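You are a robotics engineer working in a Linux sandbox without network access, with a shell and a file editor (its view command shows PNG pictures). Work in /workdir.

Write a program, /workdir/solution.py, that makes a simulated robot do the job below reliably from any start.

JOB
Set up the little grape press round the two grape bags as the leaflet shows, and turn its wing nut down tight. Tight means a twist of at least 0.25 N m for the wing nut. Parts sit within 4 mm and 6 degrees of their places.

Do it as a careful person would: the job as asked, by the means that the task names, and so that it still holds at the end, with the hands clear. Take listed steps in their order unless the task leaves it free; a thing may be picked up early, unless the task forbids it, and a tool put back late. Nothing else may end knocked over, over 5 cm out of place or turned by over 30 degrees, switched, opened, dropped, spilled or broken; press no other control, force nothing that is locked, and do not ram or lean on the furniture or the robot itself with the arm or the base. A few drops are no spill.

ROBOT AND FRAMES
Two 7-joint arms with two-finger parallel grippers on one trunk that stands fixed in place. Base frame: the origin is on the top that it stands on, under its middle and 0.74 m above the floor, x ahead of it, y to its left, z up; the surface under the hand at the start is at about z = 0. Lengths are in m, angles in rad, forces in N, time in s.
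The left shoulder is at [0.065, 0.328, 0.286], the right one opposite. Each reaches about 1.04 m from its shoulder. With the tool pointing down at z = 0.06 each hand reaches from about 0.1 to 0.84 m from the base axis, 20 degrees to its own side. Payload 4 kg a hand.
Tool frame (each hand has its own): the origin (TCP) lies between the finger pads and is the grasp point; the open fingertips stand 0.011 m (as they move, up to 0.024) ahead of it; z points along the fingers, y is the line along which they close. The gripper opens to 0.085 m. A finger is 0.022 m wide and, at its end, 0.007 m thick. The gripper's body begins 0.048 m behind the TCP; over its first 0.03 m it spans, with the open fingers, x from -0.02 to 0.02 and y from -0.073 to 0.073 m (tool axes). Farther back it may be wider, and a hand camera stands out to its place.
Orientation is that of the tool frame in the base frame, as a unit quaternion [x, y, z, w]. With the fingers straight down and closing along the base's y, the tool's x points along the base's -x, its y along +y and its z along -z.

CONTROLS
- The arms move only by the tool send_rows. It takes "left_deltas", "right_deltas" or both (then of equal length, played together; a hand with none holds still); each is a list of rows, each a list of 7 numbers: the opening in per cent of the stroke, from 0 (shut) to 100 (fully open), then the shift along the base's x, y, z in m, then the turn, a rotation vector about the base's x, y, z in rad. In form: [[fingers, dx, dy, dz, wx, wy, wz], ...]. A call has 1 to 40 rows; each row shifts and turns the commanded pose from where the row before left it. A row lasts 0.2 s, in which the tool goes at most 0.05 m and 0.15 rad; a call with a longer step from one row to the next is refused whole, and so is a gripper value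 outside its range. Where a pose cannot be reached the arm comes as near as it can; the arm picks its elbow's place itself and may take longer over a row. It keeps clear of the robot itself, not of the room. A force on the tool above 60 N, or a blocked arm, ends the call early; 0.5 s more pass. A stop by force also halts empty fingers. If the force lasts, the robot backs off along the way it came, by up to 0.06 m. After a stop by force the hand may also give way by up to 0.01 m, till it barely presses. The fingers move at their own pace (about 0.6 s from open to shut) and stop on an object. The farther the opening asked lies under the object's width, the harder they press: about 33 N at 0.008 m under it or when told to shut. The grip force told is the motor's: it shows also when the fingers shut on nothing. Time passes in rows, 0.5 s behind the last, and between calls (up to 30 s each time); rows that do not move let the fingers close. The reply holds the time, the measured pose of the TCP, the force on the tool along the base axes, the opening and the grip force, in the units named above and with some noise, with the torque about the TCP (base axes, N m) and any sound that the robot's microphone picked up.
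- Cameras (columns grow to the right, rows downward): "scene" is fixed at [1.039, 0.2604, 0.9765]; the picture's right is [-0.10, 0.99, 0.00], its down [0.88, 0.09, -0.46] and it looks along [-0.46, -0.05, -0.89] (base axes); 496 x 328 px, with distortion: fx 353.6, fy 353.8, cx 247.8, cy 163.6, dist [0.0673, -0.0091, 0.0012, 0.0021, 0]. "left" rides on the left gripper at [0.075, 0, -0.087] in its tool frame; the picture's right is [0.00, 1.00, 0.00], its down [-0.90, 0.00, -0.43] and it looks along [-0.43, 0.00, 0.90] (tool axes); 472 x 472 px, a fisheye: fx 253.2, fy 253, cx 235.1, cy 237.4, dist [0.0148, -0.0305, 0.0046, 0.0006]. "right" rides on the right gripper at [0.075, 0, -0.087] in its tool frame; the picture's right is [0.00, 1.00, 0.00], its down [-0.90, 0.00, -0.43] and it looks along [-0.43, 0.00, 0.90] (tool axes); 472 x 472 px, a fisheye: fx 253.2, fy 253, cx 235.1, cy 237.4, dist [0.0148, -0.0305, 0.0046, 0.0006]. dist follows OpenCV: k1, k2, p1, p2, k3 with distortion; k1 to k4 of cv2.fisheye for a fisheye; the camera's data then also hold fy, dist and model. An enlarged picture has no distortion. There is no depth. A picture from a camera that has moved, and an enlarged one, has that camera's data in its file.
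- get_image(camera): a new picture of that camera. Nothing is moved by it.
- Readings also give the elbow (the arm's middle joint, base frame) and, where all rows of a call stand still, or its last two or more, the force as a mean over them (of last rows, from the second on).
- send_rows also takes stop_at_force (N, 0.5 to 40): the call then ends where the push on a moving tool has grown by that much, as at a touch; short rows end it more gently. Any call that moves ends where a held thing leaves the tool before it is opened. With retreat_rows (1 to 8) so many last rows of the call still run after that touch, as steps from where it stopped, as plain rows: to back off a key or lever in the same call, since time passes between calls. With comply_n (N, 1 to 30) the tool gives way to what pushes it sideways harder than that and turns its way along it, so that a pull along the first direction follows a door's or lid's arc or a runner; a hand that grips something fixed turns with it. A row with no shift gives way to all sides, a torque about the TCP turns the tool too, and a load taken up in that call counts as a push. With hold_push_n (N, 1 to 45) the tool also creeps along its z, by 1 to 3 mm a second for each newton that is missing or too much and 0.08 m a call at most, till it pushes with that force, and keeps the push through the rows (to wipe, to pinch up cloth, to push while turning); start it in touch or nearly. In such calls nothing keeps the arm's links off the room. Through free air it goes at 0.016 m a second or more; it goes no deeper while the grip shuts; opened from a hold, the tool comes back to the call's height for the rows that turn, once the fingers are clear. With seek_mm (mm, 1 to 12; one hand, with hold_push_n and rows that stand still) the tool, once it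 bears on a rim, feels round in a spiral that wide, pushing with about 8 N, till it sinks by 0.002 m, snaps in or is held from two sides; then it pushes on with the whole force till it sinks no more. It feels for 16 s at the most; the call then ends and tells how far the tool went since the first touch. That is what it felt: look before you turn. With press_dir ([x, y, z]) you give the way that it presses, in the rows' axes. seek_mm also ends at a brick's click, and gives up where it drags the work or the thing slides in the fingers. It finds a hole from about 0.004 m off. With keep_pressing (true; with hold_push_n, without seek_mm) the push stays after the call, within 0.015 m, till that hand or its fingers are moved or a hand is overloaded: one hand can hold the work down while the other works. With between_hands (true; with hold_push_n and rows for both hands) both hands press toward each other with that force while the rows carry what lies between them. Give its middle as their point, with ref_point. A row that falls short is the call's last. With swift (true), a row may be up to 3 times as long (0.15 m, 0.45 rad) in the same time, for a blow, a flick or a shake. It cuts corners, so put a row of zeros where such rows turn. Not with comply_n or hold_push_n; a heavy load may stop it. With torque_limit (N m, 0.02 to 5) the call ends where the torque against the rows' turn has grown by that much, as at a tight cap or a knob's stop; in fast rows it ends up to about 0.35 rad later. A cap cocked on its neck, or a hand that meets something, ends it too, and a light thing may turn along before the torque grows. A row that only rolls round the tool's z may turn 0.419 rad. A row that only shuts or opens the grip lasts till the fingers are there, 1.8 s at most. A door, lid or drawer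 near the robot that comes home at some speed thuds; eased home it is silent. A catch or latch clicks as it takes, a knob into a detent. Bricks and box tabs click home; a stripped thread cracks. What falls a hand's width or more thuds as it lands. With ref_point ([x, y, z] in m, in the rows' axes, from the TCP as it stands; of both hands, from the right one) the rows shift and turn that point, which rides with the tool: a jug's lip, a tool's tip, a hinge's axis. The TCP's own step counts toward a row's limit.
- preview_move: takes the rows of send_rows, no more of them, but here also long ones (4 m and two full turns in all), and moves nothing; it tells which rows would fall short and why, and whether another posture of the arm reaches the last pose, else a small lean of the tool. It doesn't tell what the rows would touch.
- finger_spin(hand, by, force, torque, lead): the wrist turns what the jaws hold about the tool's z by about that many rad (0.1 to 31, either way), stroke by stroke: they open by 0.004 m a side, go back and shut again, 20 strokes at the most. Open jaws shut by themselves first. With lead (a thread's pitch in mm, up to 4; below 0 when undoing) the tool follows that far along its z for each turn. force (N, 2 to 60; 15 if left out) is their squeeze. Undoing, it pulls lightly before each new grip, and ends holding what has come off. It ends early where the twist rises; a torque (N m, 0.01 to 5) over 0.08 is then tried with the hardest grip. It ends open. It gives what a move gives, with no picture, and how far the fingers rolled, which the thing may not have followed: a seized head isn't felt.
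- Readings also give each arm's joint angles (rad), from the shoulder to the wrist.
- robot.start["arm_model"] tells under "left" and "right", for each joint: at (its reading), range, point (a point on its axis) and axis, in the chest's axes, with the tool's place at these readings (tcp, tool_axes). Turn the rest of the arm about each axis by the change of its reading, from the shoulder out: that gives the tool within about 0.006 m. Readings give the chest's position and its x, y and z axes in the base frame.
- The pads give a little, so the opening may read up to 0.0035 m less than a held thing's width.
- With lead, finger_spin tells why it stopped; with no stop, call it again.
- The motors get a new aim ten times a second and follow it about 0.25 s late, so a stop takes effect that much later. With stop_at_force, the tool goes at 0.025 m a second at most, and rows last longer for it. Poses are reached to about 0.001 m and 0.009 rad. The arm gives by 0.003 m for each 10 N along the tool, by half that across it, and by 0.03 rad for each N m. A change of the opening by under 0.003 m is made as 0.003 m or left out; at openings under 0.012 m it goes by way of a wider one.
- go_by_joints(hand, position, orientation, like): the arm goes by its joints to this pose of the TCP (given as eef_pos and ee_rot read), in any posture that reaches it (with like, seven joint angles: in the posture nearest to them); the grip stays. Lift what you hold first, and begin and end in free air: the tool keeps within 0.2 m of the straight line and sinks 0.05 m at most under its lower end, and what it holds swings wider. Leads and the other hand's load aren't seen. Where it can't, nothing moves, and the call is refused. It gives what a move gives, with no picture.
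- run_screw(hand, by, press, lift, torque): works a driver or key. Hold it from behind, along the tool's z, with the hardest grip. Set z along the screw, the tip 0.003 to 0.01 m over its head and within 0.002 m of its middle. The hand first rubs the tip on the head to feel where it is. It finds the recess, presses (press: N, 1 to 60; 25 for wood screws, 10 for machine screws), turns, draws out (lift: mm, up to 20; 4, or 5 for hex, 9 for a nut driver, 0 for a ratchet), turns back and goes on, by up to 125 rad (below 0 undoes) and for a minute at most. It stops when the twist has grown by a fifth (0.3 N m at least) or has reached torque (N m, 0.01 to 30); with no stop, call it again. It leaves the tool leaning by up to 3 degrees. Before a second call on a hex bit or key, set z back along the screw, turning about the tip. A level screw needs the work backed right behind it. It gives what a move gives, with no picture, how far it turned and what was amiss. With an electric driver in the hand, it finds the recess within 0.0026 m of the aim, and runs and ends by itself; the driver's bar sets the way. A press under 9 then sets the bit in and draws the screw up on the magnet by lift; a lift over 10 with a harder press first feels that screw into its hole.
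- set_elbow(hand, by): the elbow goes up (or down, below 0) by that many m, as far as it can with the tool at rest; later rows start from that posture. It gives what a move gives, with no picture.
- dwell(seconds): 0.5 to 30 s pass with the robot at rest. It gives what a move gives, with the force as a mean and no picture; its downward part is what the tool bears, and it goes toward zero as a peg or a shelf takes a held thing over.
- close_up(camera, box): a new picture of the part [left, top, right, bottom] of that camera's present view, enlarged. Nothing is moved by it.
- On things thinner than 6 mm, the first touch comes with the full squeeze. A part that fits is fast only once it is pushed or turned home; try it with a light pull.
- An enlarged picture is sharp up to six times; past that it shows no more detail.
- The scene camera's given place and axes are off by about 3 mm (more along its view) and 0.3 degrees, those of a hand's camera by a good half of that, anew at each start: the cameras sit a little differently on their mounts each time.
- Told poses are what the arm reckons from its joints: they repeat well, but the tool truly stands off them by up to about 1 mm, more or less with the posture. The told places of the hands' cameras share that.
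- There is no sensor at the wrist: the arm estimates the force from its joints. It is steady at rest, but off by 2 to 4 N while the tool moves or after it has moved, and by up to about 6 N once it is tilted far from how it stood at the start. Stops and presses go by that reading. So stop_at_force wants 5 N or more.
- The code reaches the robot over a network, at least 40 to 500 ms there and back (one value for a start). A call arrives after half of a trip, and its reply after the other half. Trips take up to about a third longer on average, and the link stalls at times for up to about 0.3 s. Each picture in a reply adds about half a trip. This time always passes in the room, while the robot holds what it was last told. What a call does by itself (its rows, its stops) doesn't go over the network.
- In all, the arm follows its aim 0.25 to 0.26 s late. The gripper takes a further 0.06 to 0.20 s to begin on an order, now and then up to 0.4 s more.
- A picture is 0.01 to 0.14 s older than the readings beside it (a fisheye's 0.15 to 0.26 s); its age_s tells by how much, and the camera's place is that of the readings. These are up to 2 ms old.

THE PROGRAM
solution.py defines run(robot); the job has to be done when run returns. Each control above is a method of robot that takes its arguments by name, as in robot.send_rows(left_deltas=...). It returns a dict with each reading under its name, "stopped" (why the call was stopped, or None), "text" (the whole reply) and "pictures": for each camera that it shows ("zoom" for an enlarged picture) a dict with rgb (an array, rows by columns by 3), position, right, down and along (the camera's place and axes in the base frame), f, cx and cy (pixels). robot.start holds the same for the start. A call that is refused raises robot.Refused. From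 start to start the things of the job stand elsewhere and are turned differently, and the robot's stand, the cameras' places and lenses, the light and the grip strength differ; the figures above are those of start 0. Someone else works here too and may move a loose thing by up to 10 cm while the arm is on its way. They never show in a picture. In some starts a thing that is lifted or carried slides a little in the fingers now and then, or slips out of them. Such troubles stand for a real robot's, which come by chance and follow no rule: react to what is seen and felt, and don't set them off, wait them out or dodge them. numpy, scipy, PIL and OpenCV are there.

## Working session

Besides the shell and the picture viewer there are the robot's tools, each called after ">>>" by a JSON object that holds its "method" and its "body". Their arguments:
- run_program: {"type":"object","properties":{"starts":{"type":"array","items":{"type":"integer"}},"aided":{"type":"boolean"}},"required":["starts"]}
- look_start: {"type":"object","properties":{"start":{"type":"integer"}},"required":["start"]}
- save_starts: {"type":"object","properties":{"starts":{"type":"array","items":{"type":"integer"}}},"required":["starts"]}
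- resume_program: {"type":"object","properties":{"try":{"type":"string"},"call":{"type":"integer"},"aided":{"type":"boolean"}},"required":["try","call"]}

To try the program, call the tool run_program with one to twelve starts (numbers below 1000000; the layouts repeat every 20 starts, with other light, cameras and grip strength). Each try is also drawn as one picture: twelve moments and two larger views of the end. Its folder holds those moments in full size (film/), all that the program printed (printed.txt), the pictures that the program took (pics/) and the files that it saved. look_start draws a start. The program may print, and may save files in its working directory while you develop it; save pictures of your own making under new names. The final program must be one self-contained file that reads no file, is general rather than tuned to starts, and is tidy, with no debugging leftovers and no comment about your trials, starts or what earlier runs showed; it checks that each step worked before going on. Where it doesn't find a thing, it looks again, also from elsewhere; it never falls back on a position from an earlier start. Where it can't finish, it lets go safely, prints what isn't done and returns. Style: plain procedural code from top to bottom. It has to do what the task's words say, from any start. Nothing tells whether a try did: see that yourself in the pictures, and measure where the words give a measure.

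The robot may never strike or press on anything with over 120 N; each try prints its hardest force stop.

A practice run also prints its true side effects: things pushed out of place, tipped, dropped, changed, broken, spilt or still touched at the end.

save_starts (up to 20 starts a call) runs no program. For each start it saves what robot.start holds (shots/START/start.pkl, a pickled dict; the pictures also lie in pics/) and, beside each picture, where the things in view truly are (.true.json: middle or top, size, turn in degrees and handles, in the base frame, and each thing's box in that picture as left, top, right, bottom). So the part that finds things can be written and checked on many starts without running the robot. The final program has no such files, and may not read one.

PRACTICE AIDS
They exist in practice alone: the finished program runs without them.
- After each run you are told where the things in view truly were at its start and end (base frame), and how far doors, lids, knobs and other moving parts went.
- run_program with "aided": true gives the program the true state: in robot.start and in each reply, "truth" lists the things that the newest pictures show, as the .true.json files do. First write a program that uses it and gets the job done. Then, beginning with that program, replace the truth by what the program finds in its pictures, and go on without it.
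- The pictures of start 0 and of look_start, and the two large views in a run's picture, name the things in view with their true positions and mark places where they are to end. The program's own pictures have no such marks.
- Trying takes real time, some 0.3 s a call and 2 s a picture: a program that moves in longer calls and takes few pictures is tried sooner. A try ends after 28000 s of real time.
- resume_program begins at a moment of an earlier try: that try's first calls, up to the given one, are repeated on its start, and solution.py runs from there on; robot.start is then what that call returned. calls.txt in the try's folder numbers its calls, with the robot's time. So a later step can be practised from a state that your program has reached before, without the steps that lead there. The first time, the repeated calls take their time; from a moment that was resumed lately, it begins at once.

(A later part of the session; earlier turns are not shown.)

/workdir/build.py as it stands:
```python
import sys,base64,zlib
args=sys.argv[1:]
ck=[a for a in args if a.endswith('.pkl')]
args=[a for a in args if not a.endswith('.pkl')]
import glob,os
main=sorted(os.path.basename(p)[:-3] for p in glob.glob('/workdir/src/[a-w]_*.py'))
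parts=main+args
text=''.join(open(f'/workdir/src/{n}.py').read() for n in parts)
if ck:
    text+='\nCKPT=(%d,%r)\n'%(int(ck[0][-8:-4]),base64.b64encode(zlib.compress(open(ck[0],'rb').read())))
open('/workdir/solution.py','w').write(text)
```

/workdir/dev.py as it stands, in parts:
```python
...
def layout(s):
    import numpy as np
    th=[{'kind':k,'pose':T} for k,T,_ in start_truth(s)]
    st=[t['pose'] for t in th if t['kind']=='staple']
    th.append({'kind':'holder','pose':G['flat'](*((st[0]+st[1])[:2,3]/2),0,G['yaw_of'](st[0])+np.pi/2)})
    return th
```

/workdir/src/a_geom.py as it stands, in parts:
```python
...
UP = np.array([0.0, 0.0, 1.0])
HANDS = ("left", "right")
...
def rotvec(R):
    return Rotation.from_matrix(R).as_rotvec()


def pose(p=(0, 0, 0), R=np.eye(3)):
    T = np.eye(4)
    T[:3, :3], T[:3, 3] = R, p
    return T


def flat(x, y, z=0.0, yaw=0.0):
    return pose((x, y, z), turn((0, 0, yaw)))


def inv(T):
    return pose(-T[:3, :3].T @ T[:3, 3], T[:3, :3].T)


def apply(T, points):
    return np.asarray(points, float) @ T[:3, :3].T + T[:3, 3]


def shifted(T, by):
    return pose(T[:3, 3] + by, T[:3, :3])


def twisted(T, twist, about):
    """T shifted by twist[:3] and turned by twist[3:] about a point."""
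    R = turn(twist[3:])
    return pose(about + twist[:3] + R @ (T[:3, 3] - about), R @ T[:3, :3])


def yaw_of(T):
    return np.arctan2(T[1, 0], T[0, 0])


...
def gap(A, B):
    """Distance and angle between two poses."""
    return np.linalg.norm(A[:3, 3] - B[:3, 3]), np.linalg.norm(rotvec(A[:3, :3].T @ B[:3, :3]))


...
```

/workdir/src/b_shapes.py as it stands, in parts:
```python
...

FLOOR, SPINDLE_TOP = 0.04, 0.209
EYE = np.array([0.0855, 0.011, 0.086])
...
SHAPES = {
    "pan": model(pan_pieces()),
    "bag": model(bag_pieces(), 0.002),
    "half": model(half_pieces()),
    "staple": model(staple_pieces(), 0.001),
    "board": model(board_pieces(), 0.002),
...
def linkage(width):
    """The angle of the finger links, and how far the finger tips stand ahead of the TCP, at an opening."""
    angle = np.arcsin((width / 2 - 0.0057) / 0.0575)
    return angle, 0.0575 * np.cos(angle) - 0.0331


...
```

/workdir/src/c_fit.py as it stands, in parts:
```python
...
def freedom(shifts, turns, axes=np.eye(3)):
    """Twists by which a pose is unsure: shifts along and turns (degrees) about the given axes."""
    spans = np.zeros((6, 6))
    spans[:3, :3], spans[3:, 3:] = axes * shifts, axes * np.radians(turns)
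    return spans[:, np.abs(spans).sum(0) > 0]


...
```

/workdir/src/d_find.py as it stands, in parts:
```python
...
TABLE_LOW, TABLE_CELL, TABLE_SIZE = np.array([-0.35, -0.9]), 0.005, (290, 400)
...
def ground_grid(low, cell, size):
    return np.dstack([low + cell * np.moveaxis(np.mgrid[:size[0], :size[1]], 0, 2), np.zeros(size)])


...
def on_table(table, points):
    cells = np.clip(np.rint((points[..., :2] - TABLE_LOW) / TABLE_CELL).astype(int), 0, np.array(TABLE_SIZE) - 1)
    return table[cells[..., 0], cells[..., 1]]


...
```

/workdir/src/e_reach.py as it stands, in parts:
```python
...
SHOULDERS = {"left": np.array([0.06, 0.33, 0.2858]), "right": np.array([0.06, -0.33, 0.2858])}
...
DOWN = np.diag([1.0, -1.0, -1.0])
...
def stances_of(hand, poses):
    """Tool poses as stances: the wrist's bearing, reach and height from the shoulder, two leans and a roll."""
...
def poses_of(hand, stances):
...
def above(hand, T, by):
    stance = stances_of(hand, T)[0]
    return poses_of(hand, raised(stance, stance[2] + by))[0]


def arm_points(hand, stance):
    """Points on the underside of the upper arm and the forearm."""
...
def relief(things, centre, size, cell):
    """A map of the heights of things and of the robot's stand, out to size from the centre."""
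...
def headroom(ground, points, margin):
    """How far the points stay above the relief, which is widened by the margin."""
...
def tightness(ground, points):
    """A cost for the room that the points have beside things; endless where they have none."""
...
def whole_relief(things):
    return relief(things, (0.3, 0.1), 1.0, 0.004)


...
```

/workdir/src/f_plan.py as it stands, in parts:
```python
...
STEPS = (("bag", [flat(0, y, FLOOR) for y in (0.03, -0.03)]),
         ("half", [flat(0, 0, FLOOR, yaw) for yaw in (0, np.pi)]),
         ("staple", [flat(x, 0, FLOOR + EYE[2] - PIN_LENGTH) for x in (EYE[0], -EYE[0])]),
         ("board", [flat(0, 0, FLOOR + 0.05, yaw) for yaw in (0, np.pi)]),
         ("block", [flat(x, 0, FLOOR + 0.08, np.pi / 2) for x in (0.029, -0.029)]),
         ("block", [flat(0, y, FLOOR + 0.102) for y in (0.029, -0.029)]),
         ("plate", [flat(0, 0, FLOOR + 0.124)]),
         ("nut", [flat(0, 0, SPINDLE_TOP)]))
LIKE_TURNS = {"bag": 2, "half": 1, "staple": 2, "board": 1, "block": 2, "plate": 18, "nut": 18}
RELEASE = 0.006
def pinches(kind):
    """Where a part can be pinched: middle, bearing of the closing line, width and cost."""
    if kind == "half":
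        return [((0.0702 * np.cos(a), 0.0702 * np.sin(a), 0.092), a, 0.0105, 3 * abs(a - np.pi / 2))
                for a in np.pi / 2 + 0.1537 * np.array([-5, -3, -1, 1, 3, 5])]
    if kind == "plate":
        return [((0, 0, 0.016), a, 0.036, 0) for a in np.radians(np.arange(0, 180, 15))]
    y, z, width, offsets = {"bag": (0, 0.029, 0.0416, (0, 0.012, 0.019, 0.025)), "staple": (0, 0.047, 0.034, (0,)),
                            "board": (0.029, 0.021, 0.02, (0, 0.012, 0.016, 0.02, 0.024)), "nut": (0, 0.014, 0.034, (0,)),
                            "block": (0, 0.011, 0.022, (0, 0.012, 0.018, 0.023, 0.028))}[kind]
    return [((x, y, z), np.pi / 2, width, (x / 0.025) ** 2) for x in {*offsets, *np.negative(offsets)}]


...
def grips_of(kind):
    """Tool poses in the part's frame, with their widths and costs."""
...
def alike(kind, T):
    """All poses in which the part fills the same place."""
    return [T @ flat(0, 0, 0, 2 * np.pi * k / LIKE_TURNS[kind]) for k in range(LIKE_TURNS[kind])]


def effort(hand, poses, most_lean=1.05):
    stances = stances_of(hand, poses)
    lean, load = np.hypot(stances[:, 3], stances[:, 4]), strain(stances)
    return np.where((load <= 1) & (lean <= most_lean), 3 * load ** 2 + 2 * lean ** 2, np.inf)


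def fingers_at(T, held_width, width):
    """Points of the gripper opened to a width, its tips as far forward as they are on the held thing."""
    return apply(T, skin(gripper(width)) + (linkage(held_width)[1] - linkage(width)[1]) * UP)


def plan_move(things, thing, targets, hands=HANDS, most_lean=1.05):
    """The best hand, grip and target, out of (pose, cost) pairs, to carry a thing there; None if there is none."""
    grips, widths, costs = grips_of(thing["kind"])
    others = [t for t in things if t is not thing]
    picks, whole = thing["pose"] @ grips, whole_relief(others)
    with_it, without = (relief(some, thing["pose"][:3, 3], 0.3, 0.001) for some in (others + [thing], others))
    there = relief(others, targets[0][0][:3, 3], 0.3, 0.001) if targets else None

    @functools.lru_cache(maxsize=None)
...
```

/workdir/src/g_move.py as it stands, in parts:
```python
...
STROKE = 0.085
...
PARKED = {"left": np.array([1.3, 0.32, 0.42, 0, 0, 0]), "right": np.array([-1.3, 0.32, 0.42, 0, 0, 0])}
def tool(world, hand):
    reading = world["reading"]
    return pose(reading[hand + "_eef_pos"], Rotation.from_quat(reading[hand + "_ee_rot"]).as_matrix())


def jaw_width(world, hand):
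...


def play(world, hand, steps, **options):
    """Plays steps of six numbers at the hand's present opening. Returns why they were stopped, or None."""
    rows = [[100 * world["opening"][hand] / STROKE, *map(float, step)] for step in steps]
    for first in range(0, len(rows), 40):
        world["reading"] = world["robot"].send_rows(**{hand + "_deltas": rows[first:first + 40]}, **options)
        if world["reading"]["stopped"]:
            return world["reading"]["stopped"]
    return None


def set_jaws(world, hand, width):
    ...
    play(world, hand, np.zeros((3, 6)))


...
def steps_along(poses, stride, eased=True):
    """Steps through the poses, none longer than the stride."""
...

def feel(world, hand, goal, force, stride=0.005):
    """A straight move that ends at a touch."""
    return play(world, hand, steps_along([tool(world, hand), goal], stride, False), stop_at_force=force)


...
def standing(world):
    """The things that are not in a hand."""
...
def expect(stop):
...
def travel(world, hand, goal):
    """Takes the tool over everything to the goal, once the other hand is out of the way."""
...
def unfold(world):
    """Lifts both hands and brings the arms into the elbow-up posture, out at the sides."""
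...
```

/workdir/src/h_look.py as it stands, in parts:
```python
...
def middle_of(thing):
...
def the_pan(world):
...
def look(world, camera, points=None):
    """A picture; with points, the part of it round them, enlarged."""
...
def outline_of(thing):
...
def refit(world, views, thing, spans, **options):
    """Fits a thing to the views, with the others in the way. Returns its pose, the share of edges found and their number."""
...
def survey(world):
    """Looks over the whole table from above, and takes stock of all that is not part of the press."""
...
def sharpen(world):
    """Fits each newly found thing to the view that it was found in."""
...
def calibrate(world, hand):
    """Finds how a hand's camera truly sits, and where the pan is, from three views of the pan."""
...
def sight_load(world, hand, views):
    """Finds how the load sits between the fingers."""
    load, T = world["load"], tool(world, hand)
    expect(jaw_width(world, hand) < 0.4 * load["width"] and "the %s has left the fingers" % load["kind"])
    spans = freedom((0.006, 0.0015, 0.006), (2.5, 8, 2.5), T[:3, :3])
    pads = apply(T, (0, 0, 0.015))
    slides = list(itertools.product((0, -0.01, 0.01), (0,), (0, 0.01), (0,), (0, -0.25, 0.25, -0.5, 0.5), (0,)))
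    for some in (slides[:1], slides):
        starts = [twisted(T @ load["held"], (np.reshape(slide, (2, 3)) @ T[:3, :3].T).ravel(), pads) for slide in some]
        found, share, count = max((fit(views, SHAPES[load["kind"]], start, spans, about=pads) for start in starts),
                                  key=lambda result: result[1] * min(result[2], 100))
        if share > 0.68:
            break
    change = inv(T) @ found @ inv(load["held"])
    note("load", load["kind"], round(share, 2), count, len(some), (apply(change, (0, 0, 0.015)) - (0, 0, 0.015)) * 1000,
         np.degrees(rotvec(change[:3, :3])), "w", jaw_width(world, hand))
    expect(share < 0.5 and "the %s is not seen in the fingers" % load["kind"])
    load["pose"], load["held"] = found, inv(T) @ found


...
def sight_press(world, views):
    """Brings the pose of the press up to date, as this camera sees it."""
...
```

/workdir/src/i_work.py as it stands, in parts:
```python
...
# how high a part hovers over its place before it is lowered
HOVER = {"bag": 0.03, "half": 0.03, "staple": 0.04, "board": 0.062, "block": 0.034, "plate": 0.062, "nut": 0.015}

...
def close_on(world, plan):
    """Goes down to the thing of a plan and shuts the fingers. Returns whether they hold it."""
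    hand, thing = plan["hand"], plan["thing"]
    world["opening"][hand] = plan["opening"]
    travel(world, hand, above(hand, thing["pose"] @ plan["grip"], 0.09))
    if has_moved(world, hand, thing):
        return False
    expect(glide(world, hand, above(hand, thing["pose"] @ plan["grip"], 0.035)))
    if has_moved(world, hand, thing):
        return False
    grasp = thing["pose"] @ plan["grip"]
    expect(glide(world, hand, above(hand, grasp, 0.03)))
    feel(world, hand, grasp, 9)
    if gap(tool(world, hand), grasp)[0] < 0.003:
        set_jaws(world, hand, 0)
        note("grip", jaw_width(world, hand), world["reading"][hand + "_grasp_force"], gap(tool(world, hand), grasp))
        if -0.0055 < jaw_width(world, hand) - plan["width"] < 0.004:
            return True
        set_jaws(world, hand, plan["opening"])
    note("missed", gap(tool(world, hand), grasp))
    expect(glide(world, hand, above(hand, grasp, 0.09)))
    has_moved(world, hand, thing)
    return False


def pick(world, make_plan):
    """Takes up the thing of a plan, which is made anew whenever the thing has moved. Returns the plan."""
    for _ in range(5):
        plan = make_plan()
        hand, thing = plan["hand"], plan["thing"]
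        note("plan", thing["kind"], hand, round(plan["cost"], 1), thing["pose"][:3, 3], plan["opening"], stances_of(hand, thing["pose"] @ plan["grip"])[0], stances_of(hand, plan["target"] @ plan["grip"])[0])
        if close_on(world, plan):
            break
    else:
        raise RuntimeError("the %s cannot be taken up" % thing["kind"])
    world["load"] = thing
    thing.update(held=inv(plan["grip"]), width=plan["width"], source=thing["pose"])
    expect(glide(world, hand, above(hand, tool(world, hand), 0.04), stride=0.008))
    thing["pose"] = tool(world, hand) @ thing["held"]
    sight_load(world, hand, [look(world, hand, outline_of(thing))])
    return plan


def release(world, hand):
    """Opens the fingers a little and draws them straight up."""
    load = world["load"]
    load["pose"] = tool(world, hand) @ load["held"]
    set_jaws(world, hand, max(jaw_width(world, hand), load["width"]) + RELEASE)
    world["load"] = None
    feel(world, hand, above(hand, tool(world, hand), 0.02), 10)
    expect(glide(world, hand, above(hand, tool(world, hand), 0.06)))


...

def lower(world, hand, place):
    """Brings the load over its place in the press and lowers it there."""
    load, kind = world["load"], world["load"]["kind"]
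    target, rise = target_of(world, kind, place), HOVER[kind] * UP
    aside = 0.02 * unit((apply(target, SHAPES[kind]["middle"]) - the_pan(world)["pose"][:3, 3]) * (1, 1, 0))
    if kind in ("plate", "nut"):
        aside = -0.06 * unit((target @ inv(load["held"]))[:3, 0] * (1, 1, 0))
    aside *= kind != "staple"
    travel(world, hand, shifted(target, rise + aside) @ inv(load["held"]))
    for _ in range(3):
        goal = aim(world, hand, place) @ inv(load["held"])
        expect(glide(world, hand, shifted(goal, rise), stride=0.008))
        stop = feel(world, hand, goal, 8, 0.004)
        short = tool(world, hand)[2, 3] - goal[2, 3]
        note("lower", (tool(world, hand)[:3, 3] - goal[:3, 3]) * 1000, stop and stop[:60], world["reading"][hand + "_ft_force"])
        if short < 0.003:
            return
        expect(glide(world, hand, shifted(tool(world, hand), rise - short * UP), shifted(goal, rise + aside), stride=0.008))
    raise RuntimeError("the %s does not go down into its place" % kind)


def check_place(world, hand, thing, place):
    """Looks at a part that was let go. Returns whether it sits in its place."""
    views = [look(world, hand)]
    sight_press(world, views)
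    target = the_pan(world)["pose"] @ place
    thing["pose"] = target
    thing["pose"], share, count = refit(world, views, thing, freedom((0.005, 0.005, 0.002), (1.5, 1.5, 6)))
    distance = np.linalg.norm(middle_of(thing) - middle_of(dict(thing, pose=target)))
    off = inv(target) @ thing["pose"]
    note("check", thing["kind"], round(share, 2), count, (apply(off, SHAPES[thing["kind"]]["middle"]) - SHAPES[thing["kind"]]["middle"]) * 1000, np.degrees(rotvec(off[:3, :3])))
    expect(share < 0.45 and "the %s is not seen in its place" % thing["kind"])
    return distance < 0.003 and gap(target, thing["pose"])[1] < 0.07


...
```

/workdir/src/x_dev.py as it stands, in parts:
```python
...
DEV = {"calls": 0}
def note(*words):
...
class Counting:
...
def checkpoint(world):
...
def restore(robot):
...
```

```bash
cd /workdir; grep -v '^left\|^right\|^chest' runs/016_start0/printed.txt | cut -c1-190 | head -70
```

```text
[275] plan nut left 0.0 [0.582, 0.308, 0.0] 0.054 [-0.043, 0.522, 0.051, 0.0, 0.0, -0.726] [-0.437, 0.391, 0.259, 0.0, 0.0, -1.832]
[279] locate nut [((0.98), 222, (1.3)), ((0.98), 222, (1.3))]
[281] locate nut [((0.95), 222, (0.5)), ((0.96), 222, (0.5))]
[284] grip 0.034 33.2 [0.001, 0.006]
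[286] load nut 1.0 172 1 [-0.13, -0.265, -1.396] [0.259, -0.331, -0.615] w 0.034
[289] load nut 0.95 174 1 [-1.194, 0.124, 1.294] [0.227, -0.551, -0.063] w 0.034
[289] press 0.94 2572 [0.651, 0.872, -0.448] -1.259 -0.93
[291] lower [-0.267, -0.655, -0.235] None [1.8, 0.2, -2.2]
[291] hover nut z [415.185, 164.805, 207.511] roll -1.866 F [1.8, 0.2, -2.2] T [-0.04, 0.35, 0.07] w 0.034 None
[292] touch nut z [415.685, 166.005, 200.511] roll -1.87 F [1.0, 0.2, -2.2] T [0.18, -0.01, 0.15] w 0.034 stopped in row 7 (left hand): the force on the tool changed by as much as was asked;
[293] checkpoint 676.2
[294] turned nut z [415.518, 165.923, 200.402] roll -1.751 F [-1.3, 3.2, 3.8] T [0.1, 0.05, -0.03] w 0.034 None
[294] t: 677.7
[295] turned nut z [415.045, 165.407, 200.403] roll -1.606 F [-1.6, 0.7, 3.3] T [0.13, 0.12, -0.01] w 0.033 None
[295] t: 678.6
[299] [([0.415, 0.166, 0.218], -128.0)]
[301] regripped nut z [413.267, 162.806, 200.659] roll 1.539 F [3.0, 0.5, 0.2] T [0.01, 0.06, 0.07] w 0.033 None
[302] turned nut z [412.04, 167.515, 200.057] roll -0.009 F [-1.6, 3.6, 6.8] T [0.02, -0.14, 0.01] w 0.033 None
[303] turned nut z [416.924, 168.49, 199.681] roll -1.568 F [1.3, 3.1, 3.4] T [0.14, -0.05, 0.18] w 0.033 None
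[307] [([0.415, 0.166, 0.217], 50.0)]
[309] regripped nut z [414.749, 165.61, 199.4] roll 1.568 F [1.1, -0.6, 0.9] T [0.1, 0.06, 0.0] w 0.033 None
[310] turned nut z [415.17, 165.927, 198.998] roll -0.033 F [0.8, -1.4, 6.5] T [0.17, 0.13, 0.11] w 0.033 None
[311] turned nut z [415.311, 165.77, 198.396] roll -1.633 F [-2.2, -2.5, 5.4] T [0.08, 0.19, 0.1] w 0.033 None
[315] [([0.415, 0.166, 0.216], -131.0)]
[317] regripped nut z [413.457, 163.288, 198.974] roll 1.509 F [1.6, -1.5, 0.1] T [0.13, -0.12, 0.16] w 0.033 None
[318] turned nut z [412.583, 167.319, 198.684] roll -0.024 F [0.1, 2.0, 5.9] T [0.05, -0.06, 0.21] w 0.033 None
[319] turned nut z [416.472, 168.465, 198.09] roll -1.556 F [0.7, 1.5, 6.1] T [0.12, 0.05, 0.12] w 0.033 None
[323] [([0.415, 0.166, 0.215], 51.0)]
[325] regripped nut z [414.939, 165.723, 197.494] roll 1.579 F [1.2, -0.5, 0.6] T [0.16, 0.14, 0.16] w 0.033 None
[326] turned nut z [415.106, 165.788, 196.893] roll -0.039 F [-0.1, 0.1, 7.1] T [0.07, 0.02, 0.1] w 0.033 None
[327] turned nut z [415.078, 165.381, 196.292] roll -1.643 F [-0.8, -3.2, 6.3] T [0.13, 0.19, 0.18] w 0.033 None
[331] [([0.415, 0.166, 0.214], -131.0)]
[333] regripped nut z [413.014, 162.455, 196.595] roll 1.498 F [0.1, 0.0, 1.2] T [0.0, -0.14, 0.14] w 0.033 None
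[334] turned nut z [412.002, 167.45, 195.997] roll -0.021 F [-2.7, 4.4, 5.8] T [-0.18, -0.01, 0.04] w 0.033 None
[335] turned nut z [416.759, 168.626, 195.599] roll -1.551 F [1.1, 3.5, 5.0] T [0.25, 0.27, 0.1] w 0.033 None
[339] [([0.415, 0.166, 0.213], 51.0)]
[341] regripped nut z [415.33, 166.602, 195.492] roll 1.587 F [1.5, -0.1, -0.6] T [0.22, 0.36, 0.16] w 0.033 None
[342] turned nut z [416.126, 165.517, 195.291] roll -0.039 F [-1.6, -3.2, 7.1] T [0.08, 0.0, 0.11] w 0.033 None
[343] turned nut z [414.782, 164.661, 194.587] roll -1.655 F [-4.3, -4.8, 5.7] T [0.12, -0.03, 0.02] w 0.033 None
[347] [([0.415, 0.166, 0.212], -132.0)]
[349] regripped nut z [412.749, 162.426, 195.624] roll 1.476 F [3.2, -1.0, 0.0] T [0.13, 0.11, -0.01] w 0.033 None
[350] turned nut z [411.628, 167.628, 195.331] roll -0.019 F [-1.2, 3.3, 5.2] T [0.16, -0.05, 0.08] w 0.033 None
[351] turned nut z [416.813, 169.158, 194.753] roll -1.515 F [1.8, 3.8, 6.3] T [-0.01, -0.16, 0.05] w 0.033 None
[355] [([0.415, 0.166, 0.211], 52.0)]
[357] regripped nut z [415.111, 166.284, 194.585] roll 1.628 F [0.1, -0.6, -0.7] T [0.07, 0.05, 0.01] w 0.033 None
[358] turned nut z [415.776, 165.697, 194.185] roll -0.038 F [-1.0, -0.7, 5.4] T [-0.02, 0.05, 0.04] w 0.033 None
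[359] turned nut z [414.971, 164.789, 193.685] roll -1.686 F [-0.8, -2.1, 8.3] T [0.21, 0.11, 0.1] w 0.033 None
[363] [([0.415, 0.166, 0.21], -133.0)]
[365] regripped nut z [413.142, 162.916, 194.455] roll 1.449 F [-2.1, 1.5, 0.2] T [0.05, 0.08, 0.07] w 0.033 None
[366] turned nut z [412.045, 167.486, 194.057] roll -0.019 F [-0.9, 3.6, 5.0] T [0.06, 0.1, 0.23] w 0.033 None
[367] turned nut z [416.75, 168.55, 193.558] roll -1.51 F [-1.4, 3.0, 5.2] T [0.06, -0.03, 0.01] w 0.033 None
[371] [([0.415, 0.166, 0.21], 52.0)]
[373] regripped nut z [414.849, 165.578, 193.385] roll 1.627 F [-1.1, 0.1, 0.4] T [0.12, -0.04, 0.06] w 0.033 None
[374] turned nut z [415.064, 165.939, 192.886] roll -0.026 F [-3.3, 3.4, 7.8] T [0.04, 0.02, 0.11] w 0.033 None
[375] turned nut z [415.336, 165.827, 192.186] roll -1.682 F [-1.6, 1.0, 4.0] T [0.12, 0.04, 0.09] w 0.033 None
[379] [([0.415, 0.166, 0.209], -133.0)]
[381] regripped nut z [413.418, 163.545, 192.142] roll 1.455 F [2.0, -0.9, 0.6] T [-0.07, -0.02, 0.07] w 0.033 None
[382] turned nut z [412.438, 167.243, 191.631] roll -0.027 F [1.5, -0.6, 6.2] T [0.15, 0.21, 0.22] w 0.033 None
[383] turned nut z [416.241, 168.234, 191.132] roll -1.524 F [-0.6, 0.4, 6.8] T [-0.07, -0.15, 0.02] w 0.033 None
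[387] [([0.415, 0.166, 0.208], 51.0)]
[389] regripped nut z [414.79, 165.513, 190.985] roll 1.62 F [3.8, 1.0, 0.4] T [-0.21, 0.02, 0.09] w 0.033 None
[390] turned nut z [415.022, 165.708, 190.585] roll -0.035 F [0.4, 0.7, 8.5] T [0.07, 0.13, 0.18] w 0.033 None
[391] turned nut z [415.319, 165.444, 190.086] roll -1.653 F [-0.1, -0.2, 0.1] T [0.06, -0.16, 0.04] w 0.033 stopped in row 12 (left hand): the torque grew by the amount asked; the commanded
[391] t: 904.4
stopped in row 12 (left hand): the torque grew by the amount asked; the commanded pose is now the measured one
[391] checkpoint 904.4
```

View /workdir/runs/016_start0/film.png

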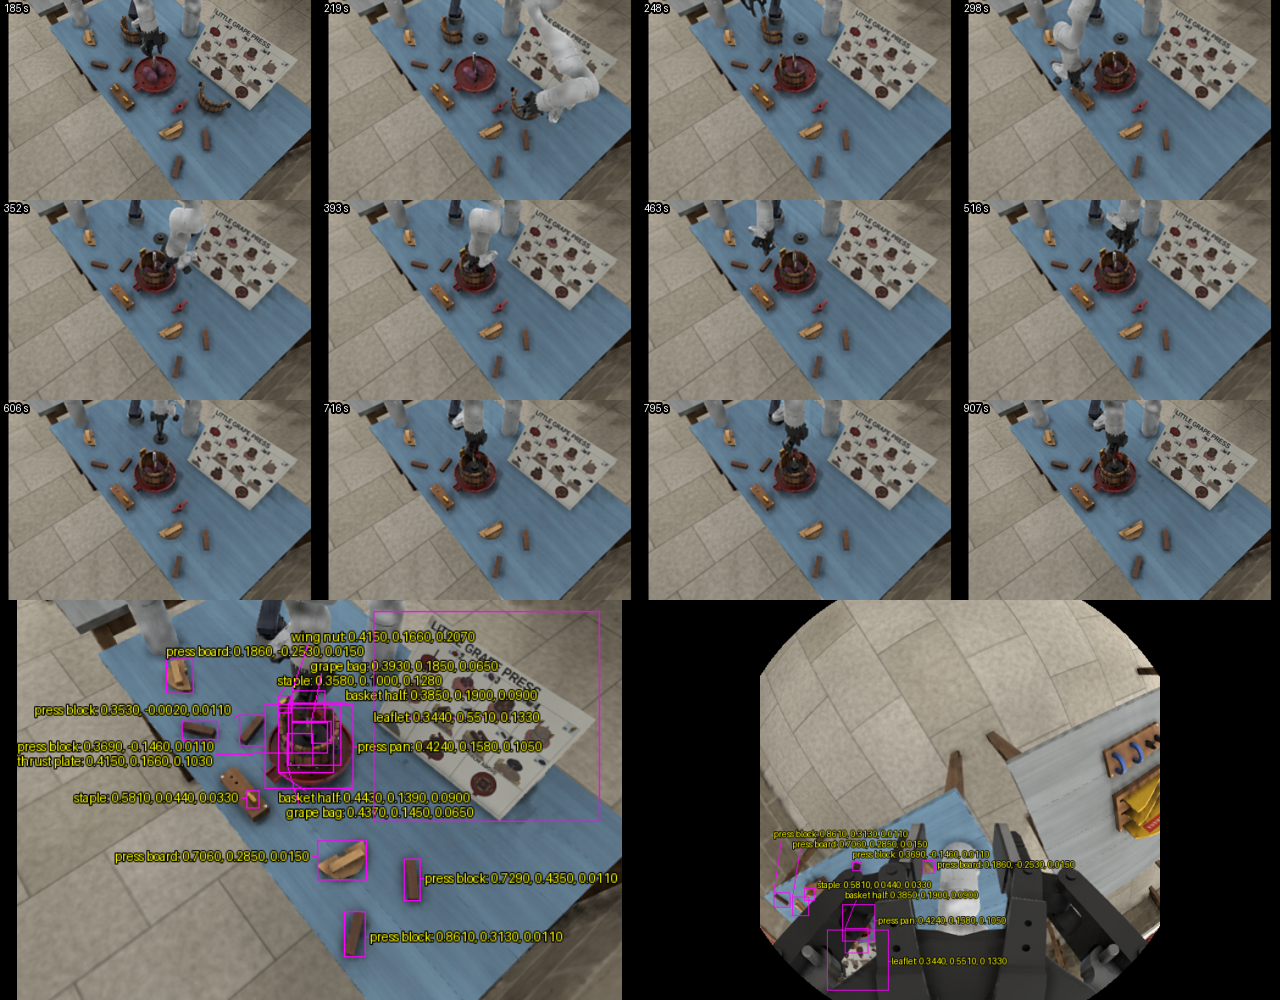

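```bash
cd /workdir
python - <<'E'
p='/workdir/src/b_shapes.py';s=open(p).read()
s=s.replace('FLOOR, SPINDLE_TOP = 0.04, 0.209','FLOOR, NUT_SEAT, THREAD_START, SPINDLE_TOP = 0.04, 0.19, 0.2005, 0.209')
open(p,'w').write(s)
p='/workdir/src/f_plan.py';s=open(p).read()
s=s.replace('("nut", [flat(0, 0, SPINDLE_TOP)])','("nut", [flat(0, 0, THREAD_START)])')
s=s.replace('"nut": (0, 0.014, 0.034, (0,))','"nut": (0, 0.016, 0.034, (0,))')
i=s.index('def plan_move')
s=s[:i]+'''def plan_move(things, thing, targets, most_lean=1.05, skew=0.0):
    """The best hand, grip and target, out of (pose, cost) pairs, to carry a thing there; None if there is none.

    With a skew the hand takes the thing leaning across its closing line, and the thing rolls square in the grip."""
    grips, widths, costs = grips_of(thing["kind"])
    others = [t for t in things if t is not thing]
    takes = grips @ twisted(np.eye(4), np.array([0, 0, 0, skew, 0, 0]), 0.015 * UP)
    picks, whole = thing["pose"] @ takes, whole_relief(others)
    with_it, without = (relief(some, thing["pose"][:3, 3], 0.3, 0.001) for some in (others + [thing], others))
    there = relief(others, targets[0][0][:3, 3], 0.3, 0.001)

    @functools.lru_cache(maxsize=None)
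    def at_pick(i):
        shut = tightness(without, fingers_at(picks[i], widths[i], widths[i]))
        return min((max(shut, tightness(with_it, fingers_at(picks[i], widths[i], widths[i] + play))), widths[i] + play)
                   for play in (0.02, 0.012, 0.03, 0.007))

    @functools.lru_cache(maxsize=None)
    def at_target(k, i):
        T = targets[k][0] @ grips[i]
        return tightness(there, np.concatenate([fingers_at(T, widths[i], widths[i] + play) for play in (0, RELEASE)]))

    options, best = [], None
    for hand in HANDS:
        so_far = costs + effort(hand, picks) + 20 * abs(skew)
        some = np.flatnonzero(np.isfinite(so_far))
        for k, (target, price) in enumerate(targets if len(some) else ()):
            total = so_far[some] + price + effort(hand, target @ grips[some], most_lean)
            options += [(c, hand, k, i) for c, i in zip(total, some) if np.isfinite(c)]
    for cost, hand, k, i in sorted(options):
        limit = best["cost"] if best else np.inf
        if cost >= limit:
            break
        if cost + at_pick(i)[0] < limit and cost + at_pick(i)[0] + at_target(k, i) < limit and all(
                headroom(whole, arm_points(hand, s), 0.016) > 0.015
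                for s in stances_of(hand, [picks[i], targets[k][0] @ grips[i]])):
            best = {"cost": cost + at_pick(i)[0] + at_target(k, i), "hand": hand, "thing": thing, "take": takes[i],
                    "grip": grips[i], "width": widths[i], "opening": at_pick(i)[1], "choice": k}
    return best


def cheapest(plans):
    return min(filter(None, plans), key=lambda plan: plan["cost"], default=None)


def free_spots(things, table, kind):
    """Places on the table with room for a part and for the fingers round it, the handiest first."""
    ground = whole_relief(things)
    grid = ground_grid(ground["low"], ground["cell"], ground[0].shape)
    bare = cv2.morphologyEx(on_table(table, grid).astype(np.uint8), cv2.MORPH_CLOSE, np.ones((5, 5)))
    room = cv2.distanceTransform(bare * (ground[0] == 0), cv2.DIST_L2, 5) * ground["cell"] - SHAPES[kind]["radius"]
    awkward = np.min([np.abs(np.linalg.norm(grid[..., :2] - at[:2], axis=2) - 0.45) for at in SHOULDERS.values()], 0)
    pan = next(thing for thing in things if thing["kind"] == "pan")["pose"][:3, 3]
    merit = np.where(room > 0.01, np.minimum(room, 0.05) - awkward / 5 - np.linalg.norm(grid - pan, axis=2) / 20, -np.inf)
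    spots = []
    while len(spots) < 4 and np.isfinite(merit.max()):
        spots.append(grid[np.unravel_index(merit.argmax(), merit.shape)])
        merit[np.linalg.norm(grid - spots[-1], axis=2) < 0.1] = -np.inf
    return spots


def rests_at(kind, spot, rest):
    """Poses in which a part rests so with its middle over a spot, turned every way."""
    middle = apply(rest, SHAPES[kind]["middle"]) * (1, 1, 0)
    return [flat(*spot, yaw) @ shifted(rest, -middle) for yaw in np.radians(np.arange(0, 360, 30))]


def plan_part(things, table, loose, targets):
    """The next move that brings one of the loose parts of a kind to a target: at once, or by way of the table."""
    kind = loose[0]["kind"]
    most_lean = 0.01 if kind == "nut" else 1.05
    plan = cheapest(plan_move(things, thing, targets, most_lean) for thing in loose)
    if plan:
        return plan
    others = [t for t in things if t is not loose[0]]
    for spot in free_spots(others, table, kind):
        stops = [dict(loose[0], pose=T) for T in rests_at(kind, spot, np.eye(4))]
        onward = [plan_move(others, stop, targets, most_lean) for stop in stops]
        stops = [(stop["pose"], plan["cost"]) for stop, plan in zip(stops, onward) if plan]
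        for skews in ((0,), (0.17, -0.17), (0.3, -0.3)) if stops else ():
            plan = cheapest(plan_move(things, loose[0], stops, skew=skew) for skew in skews)
            if plan:
                return dict(plan, stop=stops[plan["choice"]][0])
    return None
'''
open(p,'w').write(s)

p='/workdir/src/i_work.py';s=open(p).read()
s=s.replace('"nut": 0.015}','"nut": 0.024}')
s=s.replace('thing["pose"] @ plan["grip"]','thing["pose"] @ plan["take"]').replace(', stances_of(hand, plan["target"] @ plan["grip"])[0])',', "stop" in plan)')
s=s.replace('''        if -0.0055 < jaw_width(world, hand) - plan["width"] < 0.004:''','''        if -0.005 < jaw_width(world, hand) - plan["width"] < 0.004 + 0.02 * gap(plan["take"], plan["grip"])[1]:''')
s=s.replace('''        stop = feel(world, hand, goal, 8, 0.004)
''','''        stop = feel(world, hand, [shifted(goal, rise - 0.007 * UP)], 8) or feel(world, hand, [shifted(goal, rise - 0.011 * UP), goal], 8)
''')
s=s.replace('feel(world, hand, grasp, 9)','feel(world, hand, [grasp], 9)').replace('feel(world, hand, above(hand, tool(world, hand), 0.02), 10)','feel(world, hand, [above(hand, tool(world, hand), 0.02)], 10)')
s=s.replace('''        if short < 0.003:
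            return
''','''        if short < 0.003:
            return
        expect(not holds(world, hand) and "the %s has left the fingers" % kind)
''')
i=s.index('def check_place')
s=s[:i]+'''def set_down(world, hand, target):
    """Stands the load on the table."""
    load = world["load"]
    travel(world, hand, above(hand, target @ inv(load["held"]), 0.04))
    load["pose"] = tool(world, hand) @ load["held"]
    sight_load(world, hand, [look(world, hand, outline_of(load))])
    goal = target @ inv(load["held"])
    feel(world, hand, [above(hand, goal, 0.02), goal], 8)
    release(world, hand)
    load.update(pose=target, astray=False)


def check_place(world, hand, thing, place):
    """Looks at a part that was let go. Returns whether it sits in its place."""
    views = [look(world, hand)]
    thing["pose"] = the_pan(world)["pose"] @ place
    sight_press(world, views)
    target = thing["pose"] = the_pan(world)["pose"] @ place
    thing["pose"], share, count = refit(world, views, thing, freedom((0.005, 0.005, 0.002), (1.5, 1.5, 6)))
    off = middle_of(thing) - middle_of(dict(thing, pose=target))
    note("check", thing["kind"], round(share, 2), count, off * 1000, np.degrees(rotvec((inv(target) @ thing["pose"])[:3, :3])))
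    expect(share < 0.45 and "the %s is not seen in its place" % thing["kind"])
    return np.hypot(*off[:2]) < 0.003 and abs(off[2]) < 0.003 and gap(target, thing["pose"])[1] < 0.09


def roll_of(hand, T):
    return stances_of(hand, T)[0, 5]


def regrip_nut(world, hand):
    """Lets go of the wing nut, turns the hand back above its wings, and takes it by the hub again."""
    nut = world["load"]
    release(world, hand)
    nut["pose"] = flat(*nut["pose"][:3, 3], yaw_of(nut["pose"]))
    views = [look(world, hand, outline_of(nut))]
    nut["pose"], share, _ = refit(world, views, nut, freedom((0.002, 0.002, 0.002), (0, 0, 25)))
    note("nut", round(share, 2), nut["pose"][:3, 3] * 1000, np.degrees(yaw_of(nut["pose"])), [(t["centre"], t["yaw"]) for t in DEV.get("truth", []) if t["name"] == "wing nut"])
    expect(share < 0.45 and "the wing nut is not seen on the spindle")
    grasps = [nut["pose"] @ flat(0, 0, 0.026 - linkage(nut["width"])[1] - 0.02, yaw) @ pose(R=DOWN) for yaw in (0, np.pi)]
    grasps = [nut["pose"] @ flat(0, 0, 0.006 + linkage(nut["width"])[1], yaw) @ pose(R=DOWN) for yaw in (0, np.pi)]
    grasp = min(grasps, key=lambda T: abs(roll_of(hand, T) - 0.9))
    world["opening"][hand] = nut["width"] + 0.016
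    travel(world, hand, shifted(grasp, 0.045 * UP))
    feel(world, hand, [shifted(grasp, 0.035 * UP), grasp], 9)
    set_jaws(world, hand, 0)
    world["load"], nut["held"] = nut, inv(tool(world, hand)) @ nut["pose"]
    expect(not holds(world, hand) and "the fingers missed the wing nut")


def screw_down(world, hand):
    """Turns the wing nut down in half turns, and slowly at the last, till it is tight."""
    nut, seated = world["load"], False
    for _ in range(60):
        if roll_of(hand, tool(world, hand)) < -1.35:
            regrip_nut(world, hand)
        T = tool(world, hand)
        stride, torque = (0.02, FINAL_TORQUE) if seated else (0.12, 0.3)
        rows = min(40, int((roll_of(hand, T) + 1.6) / stride) + 1)
        stop = play(world, hand, np.tile([0, 0, 0, 0, 0, -stride], (rows, 1)), hold_push_n=6, torque_limit=torque,
                    ref_point=(T[:3, :3] @ nut["held"][:3, 3] * (1, 1, 0)).tolist())
        nut["pose"] = tool(world, hand) @ nut["held"]
        resists = bool(stop) and "torque" in stop
        note("turn", seated, round(roll_of(hand, tool(world, hand)) - roll_of(hand, T), 3), nut["pose"][:3, 3] * 1000, world["reading"][hand + "_ft_force"], world["reading"][hand + "_wrist_torque"], stop and stop[:70])
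        if resists and seated and nut["pose"][2, 3] < the_pan(world)["pose"][2, 3] + NUT_SEAT + 0.003:
            return
        seated = resists
    raise RuntimeError("the wing nut does not get tight")


def fill_a_place(world, step):
    """Brings one more part of a step in, or nearer."""
    kind, places = STEPS[step]
    taken = [thing["seat"] for thing in world["things"] if thing.get("step") == step]
    options = [(T, seat, drop) for seat, place in enumerate(places) if seat not in taken for T in alike(kind, place)
               for drop in DROPS.get(kind, (0,))]

    def make_plan():
        loose = [thing for thing in world["things"] if thing["kind"] == kind and "step" not in thing]
        expect(not loose and "no %s is found" % kind)
        targets = [(shifted(the_pan(world)["pose"] @ T, drop * UP), 200 * drop) for T, _, drop in options]
        plan = plan_part(world["things"], world["table"], [t for t in loose if t.get("astray")] or loose, targets)
        expect(not plan and "no grip takes a %s to its place" % kind)
        return plan

    plan = pick(world, make_plan)
    hand, thing = plan["hand"], plan["thing"]
    if "stop" in plan:
        set_down(world, hand, plan["stop"])
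        return
    place, seat, drop = options[plan["choice"]]
    lower(world, hand, place, drop)
    if kind == "nut":
        screw_down(world, hand)
        note("tight")
        if "PROBE" in globals(): PROBE(world, hand)
        place = flat(0, 0, NUT_SEAT, yaw_of(inv(the_pan(world)["pose"]) @ thing["pose"]))
    release(world, hand)
    thing["astray"] = True
    if check_place(world, hand, thing, place):
        thing.update(step=step, seat=seat, astray=False)


def put_away(world, hand):
    """Frees the hand: what it still holds is stood on the table."""
    load = world["load"]
    if load and holds(world, hand):
        spots = free_spots(standing(world), world["table"], load["kind"])
        targets = [T for spot in spots for T in rests_at(load["kind"], spot, np.eye(4))]
        set_down(world, hand, min(targets, key=lambda T: effort(hand, T @ inv(load["held"]))[0]))
    world["load"] = None


def regroup(world):
    """After a mishap: frees the hand and takes stock anew."""
    put_away(world, world["busy"])
    survey(world)
    sharpen(world)
    note([(t["kind"], np.round(middle_of(t)[:2], 3).tolist(), round(np.degrees(yaw_of(t["pose"])))) for t in world["things"] if "step" not in t])


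def begin(robot):
    world = {"robot": robot, "reading": robot.start, "opening": dict.fromkeys(HANDS, STROKE), "load": None, "busy": None,
             "mounts": dict.fromkeys(HANDS, np.eye(4)), "things": [], "table": np.zeros(TABLE_SIZE, bool)}
    unfold(world)
    survey(world)
    for hand in ("right", "left"):
        calibrate(world, hand)
    sharpen(world)
    return world
'''
s=s.replace('''    grasps = [nut["pose"] @ flat(0, 0, 0.026 - linkage(nut["width"])[1] - 0.02, yaw) @ pose(R=DOWN) for yaw in (0, np.pi)]\n''','')
s=s.replace('"nut": 0.024}\n','"nut": 0.024}\n# from how high a part may be let go where the basket leaves the fingers no room\nDROPS = {"board": (0, 0.005, 0.01, 0.015)}\nFINAL_TORQUE = 0.5\n')
s=s.replace('def lower(world, hand, place):','def lower(world, hand, place, drop):')
s=s.replace('rise - 0.011 * UP), goal], 8)','rise - 0.011 * UP), shifted(goal, drop * UP)], 8)').replace('        if short < 0.003:\n','        if short < drop + 0.003:\n')
open(p,'w').write(s)

p='/workdir/src/g_move.py';s=open(p).read()
s=s.replace('''def feel(world, hand, goal, force, stride=0.005):
    """A straight move that ends at a touch."""
    return play(world, hand, steps_along([tool(world, hand), goal], stride, False), stop_at_force=force)
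''','''def feel(world, hand, goals, force):
    """A slow move through the goals that ends at a touch."""
    return play(world, hand, steps_along([tool(world, hand), *goals], 0.004, False), stop_at_force=force)
''')
s=s.replace('''def play(world''','''def holds(world, hand):
    return world["opening"][hand] == 0 and jaw_width(world, hand) > 0.004


def play(world''')
open(p,'w').write(s)
p='/workdir/src/h_look.py';s=open(p).read()
s=s.replace('expect(jaw_width(world, hand) < 0.4 * load["width"] and','expect(not holds(world, hand) and')
open(p,'w').write(s)
E
cat > src/x_run.py <<'E'


def PROBE(world, hand):
    r = world["robot"]
    r0 = roll_of(hand, tool(world, hand))
    for k in range(8):
        play(world, hand, [[0, 0, 0, 0, 0, -0.01 * (k > 0)]] + [[0] * 6] * 6)
        note("probe", round(roll_of(hand, tool(world, hand)) - r0, 4), world["reading"][hand + "_wrist_torque"], jaw_width(world, hand))


def run(robot):
    robot = Counting(robot)
    world = restore(robot) if robot.start["t"] > 1 else begin(robot)
    note([(t["kind"], np.round(middle_of(t)[:2], 3).tolist(), round(np.degrees(yaw_of(t["pose"])))) for t in world["things"]])
    mishaps = 0
    for step, (kind, places) in enumerate(STEPS):
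        for _ in range(len(places) + 4):
            if sum(t.get("step") == step for t in world["things"]) < len(places):
                checkpoint(world)
                try:
                    fill_a_place(world, step)
                except (RuntimeError, robot.Refused) as trouble:
                    note("TROUBLE", str(trouble)[:200], tool(world, world["busy"])[:3, 3])
                    look(world, world["busy"]); look(world, "scene")
                    note("truth", [t for t in DEV.get("truth", []) if kind in t["name"]])
                    mishaps += 1
                    if mishaps > 2:
                        return
                    regroup(world)
    travel(world, world["busy"], poses_of(world["busy"], PARKED[world["busy"]])[0])
    print("END", [sum(t.get("step") == step for t in world["things"]) for step in range(8)], mishaps)
E
cat t_plan.py
```

```text
from dev import *
load('a_geom','b_shapes','c_fit','e_reach','f_plan'); globals().update(G)
np.set_printoptions(precision=3,suppress=True,linewidth=160)
for s in map(int,sys.argv[1:]):
    th=layout(s);pan=[t for t in th if t['kind']=='pan'][0]['pose'];t0=time.time();out=[]
    for kind,places in STEPS:
        places=list(places)
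        while places:
            drops=(0,.005,.01,.015) if kind=='board' else (0,)
            tg=[(shifted(T,d*UP),200*d,n) for n,P in enumerate(places) for T in alike(kind,pan@P) for d in drops]
            loose=[t for t in th if t['kind']==kind and not t.get('placed')]
            plans=[plan_move(th,t,[x[:2] for x in tg],most_lean=.01 if kind=='nut' else 1.05) for t in loose]
            good=[p for p in plans if p]
            if not good:
                out.append(f'{kind}:NONE{loose[0]["pose"][:2,3]}'); t=loose[0];t['pose']=pan@places.pop(0);t['placed']=1;continue
            p=min(good,key=lambda p:p['cost']);t=p['thing']
            g=p['grip'];tip=g[:3,3]+linkage(p['width'])[1]*g[:3,2]
            out.append('%s:%s%.1f/s%d/a%d%s'%(kind[:3],p['hand'][0],p['cost'],abs(tip[0])*1000,np.degrees(np.arccos(-g[2,2])),'/d%d'%(tg[p['choice']][1]*5) if kind=='board' else ''))
            t['pose']=pan@places.pop(tg[p['choice']][2]);t['placed']=1
    print(s,'%.0fs'%(time.time()-t0),*out,flush=True)
```

```bash
cd /workdir; cat > t_plan.py <<'E'
from dev import *
load('a_geom','b_shapes','c_fit','d_find','e_reach','f_plan'); globals().update(G)
np.set_printoptions(precision=3,suppress=True,linewidth=160)
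def fake_table(th):
    m=np.zeros(TABLE_SIZE,np.uint8);pts=np.array([(t['pose'][:2,3]-TABLE_LOW)/TABLE_CELL for t in th])[:,::-1].astype(np.int32)
    cv2.fillPoly(m,[cv2.convexHull(pts)],1);return cv2.dilate(m,np.ones((17,17),np.uint8))>0
if __name__=='__main__':
  for s in map(int,sys.argv[1:]):
    th=layout(s);pan=[t for t in th if t['kind']=='pan'][0]['pose'];t0=time.time();out=[];table=fake_table(th)
    for kind,places in STEPS:
        places=list(places)
        while places:
            drops=(0,.005,.01,.015) if kind=='board' else (0,)
            tg=[(shifted(T,d*UP),200*d,n) for n,P in enumerate(places) for T in alike(kind,pan@P) for d in drops]
            loose=[t for t in th if t['kind']==kind and not t.get('placed')]
            p=plan_part(th,table,loose,[x[:2] for x in tg])
            if not p:
                out.append(f'{kind}:NONE{loose[0]["pose"][:2,3]}'); t=loose[0];t['pose']=pan@places.pop(0);t['placed']=1;continue
            t=p['thing']
            g=p['grip'];tip=g[:3,3]+linkage(p['width'])[1]*g[:3,2]
            out.append('%s:%s%.1f/s%d/a%d%s'%(kind[:3],p['hand'][0],p['cost'],abs(tip[0])*1000,np.degrees(np.arccos(-g[2,2])),'/d%d'%(tg[p['choice']][1]*5) if kind=='board' and 'stop' not in p else ''))
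            if 'stop' in p:
                out.append('RELAY skew %.2f from %s to %s'%(gap(p['take'],g)[1],t['pose'][:2,3],p['stop'][:2,3]));t['pose']=p['stop'];continue
            t['pose']=pan@places.pop(tg[p['choice']][2]);t['placed']=1
    print(s,'%.0fs'%(time.time()-t0),*out,flush=True)
E
(python t_plan.py 8 11 & python t_plan.py 10 5; wait)
```

```text
8 40s bag:r2.3/s24/a11 bag:l2.6/s23/a11 hal:l1.0/s8/a18 hal:l1.1/s8/a18 sta:l0.8/s0/a6 sta:r0.8/s0/a6 boa:l4.3/s15/a11/d0 boa:l4.3/s15/a11/d0 blo:l4.3/s17/a6 blo:l4.3/s17/a6 blo:l1.5/s22/a6 blo:l9.7/s0/a0 RELAY skew 0.30 from [0.843 0.433] to [ 0.348 -0.016] blo:l1.5/s22/a6 pla:l1.1/s0/a18 nut:l0.0/s0/a0
10 60s bag:l2.3/s24/a11 bag:l2.6/s23/a11 hal:l1.0/s8/a18 hal:l1.0/s12/a18 sta:l0.8/s0/a6 sta:l0.8/s0/a6 boa:l4.3/s15/a11/d0 boa:l9.4/s0/a0 RELAY skew 0.17 from [0.822 0.41 ] to [0.536 0.312] boa:l4.3/s15/a11/d0 blo:l4.3/s17/a6 blo:l4.3/s17/a6 blo:l1.5/s22/a6 blo:l1.5/s22/a6 pla:l2.4/s0/a24 nut:l0.0/s0/a0
11 39s bag:l1.6/s22/a11 bag:l2.6/s23/a11 hal:l1.0/s12/a18 hal:r1.0/s12/a18 sta:l0.8/s0/a6 sta:l0.8/s0/a6 boa:l4.3/s15/a11/d0 boa:l4.3/s15/a11/d0 blo:l4.4/s17/a11 blo:l4.4/s17/a11 blo:l1.5/s22/a6 blo:l8.2/s11/a11 RELAY skew 0.17 from [0.521 0.25 ] to [0.216 0.092] blo:r1.5/s22/a6 pla:l0.9/s0/a11 nut:l0.0/s0/a0
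5 25s bag:l1.6/s22/a11 bag:l2.4/s22/a11 hal:l1.0/s12/a18 hal:l1.0/s12/a18 sta:l0.8/s0/a6 sta:l0.8/s0/a6 boa:r4.3/s15/a11/d0 boa:l4.3/s15/a11/d0 blo:l4.3/s17/a6 blo:l4.7/s17/a6 blo:r1.9/s27/a6 blo:r7.3/s27/a48 pla:r1.6/s0/a18 nut:l0.0/s0/a0
```

```bash
cd /workdir; python build.py x_dev x_run; python -c "import ast;ast.parse(open('solution.py').read())"; python -m pyflakes solution.py 2>/dev/null | head
```

```text
(no output)
```

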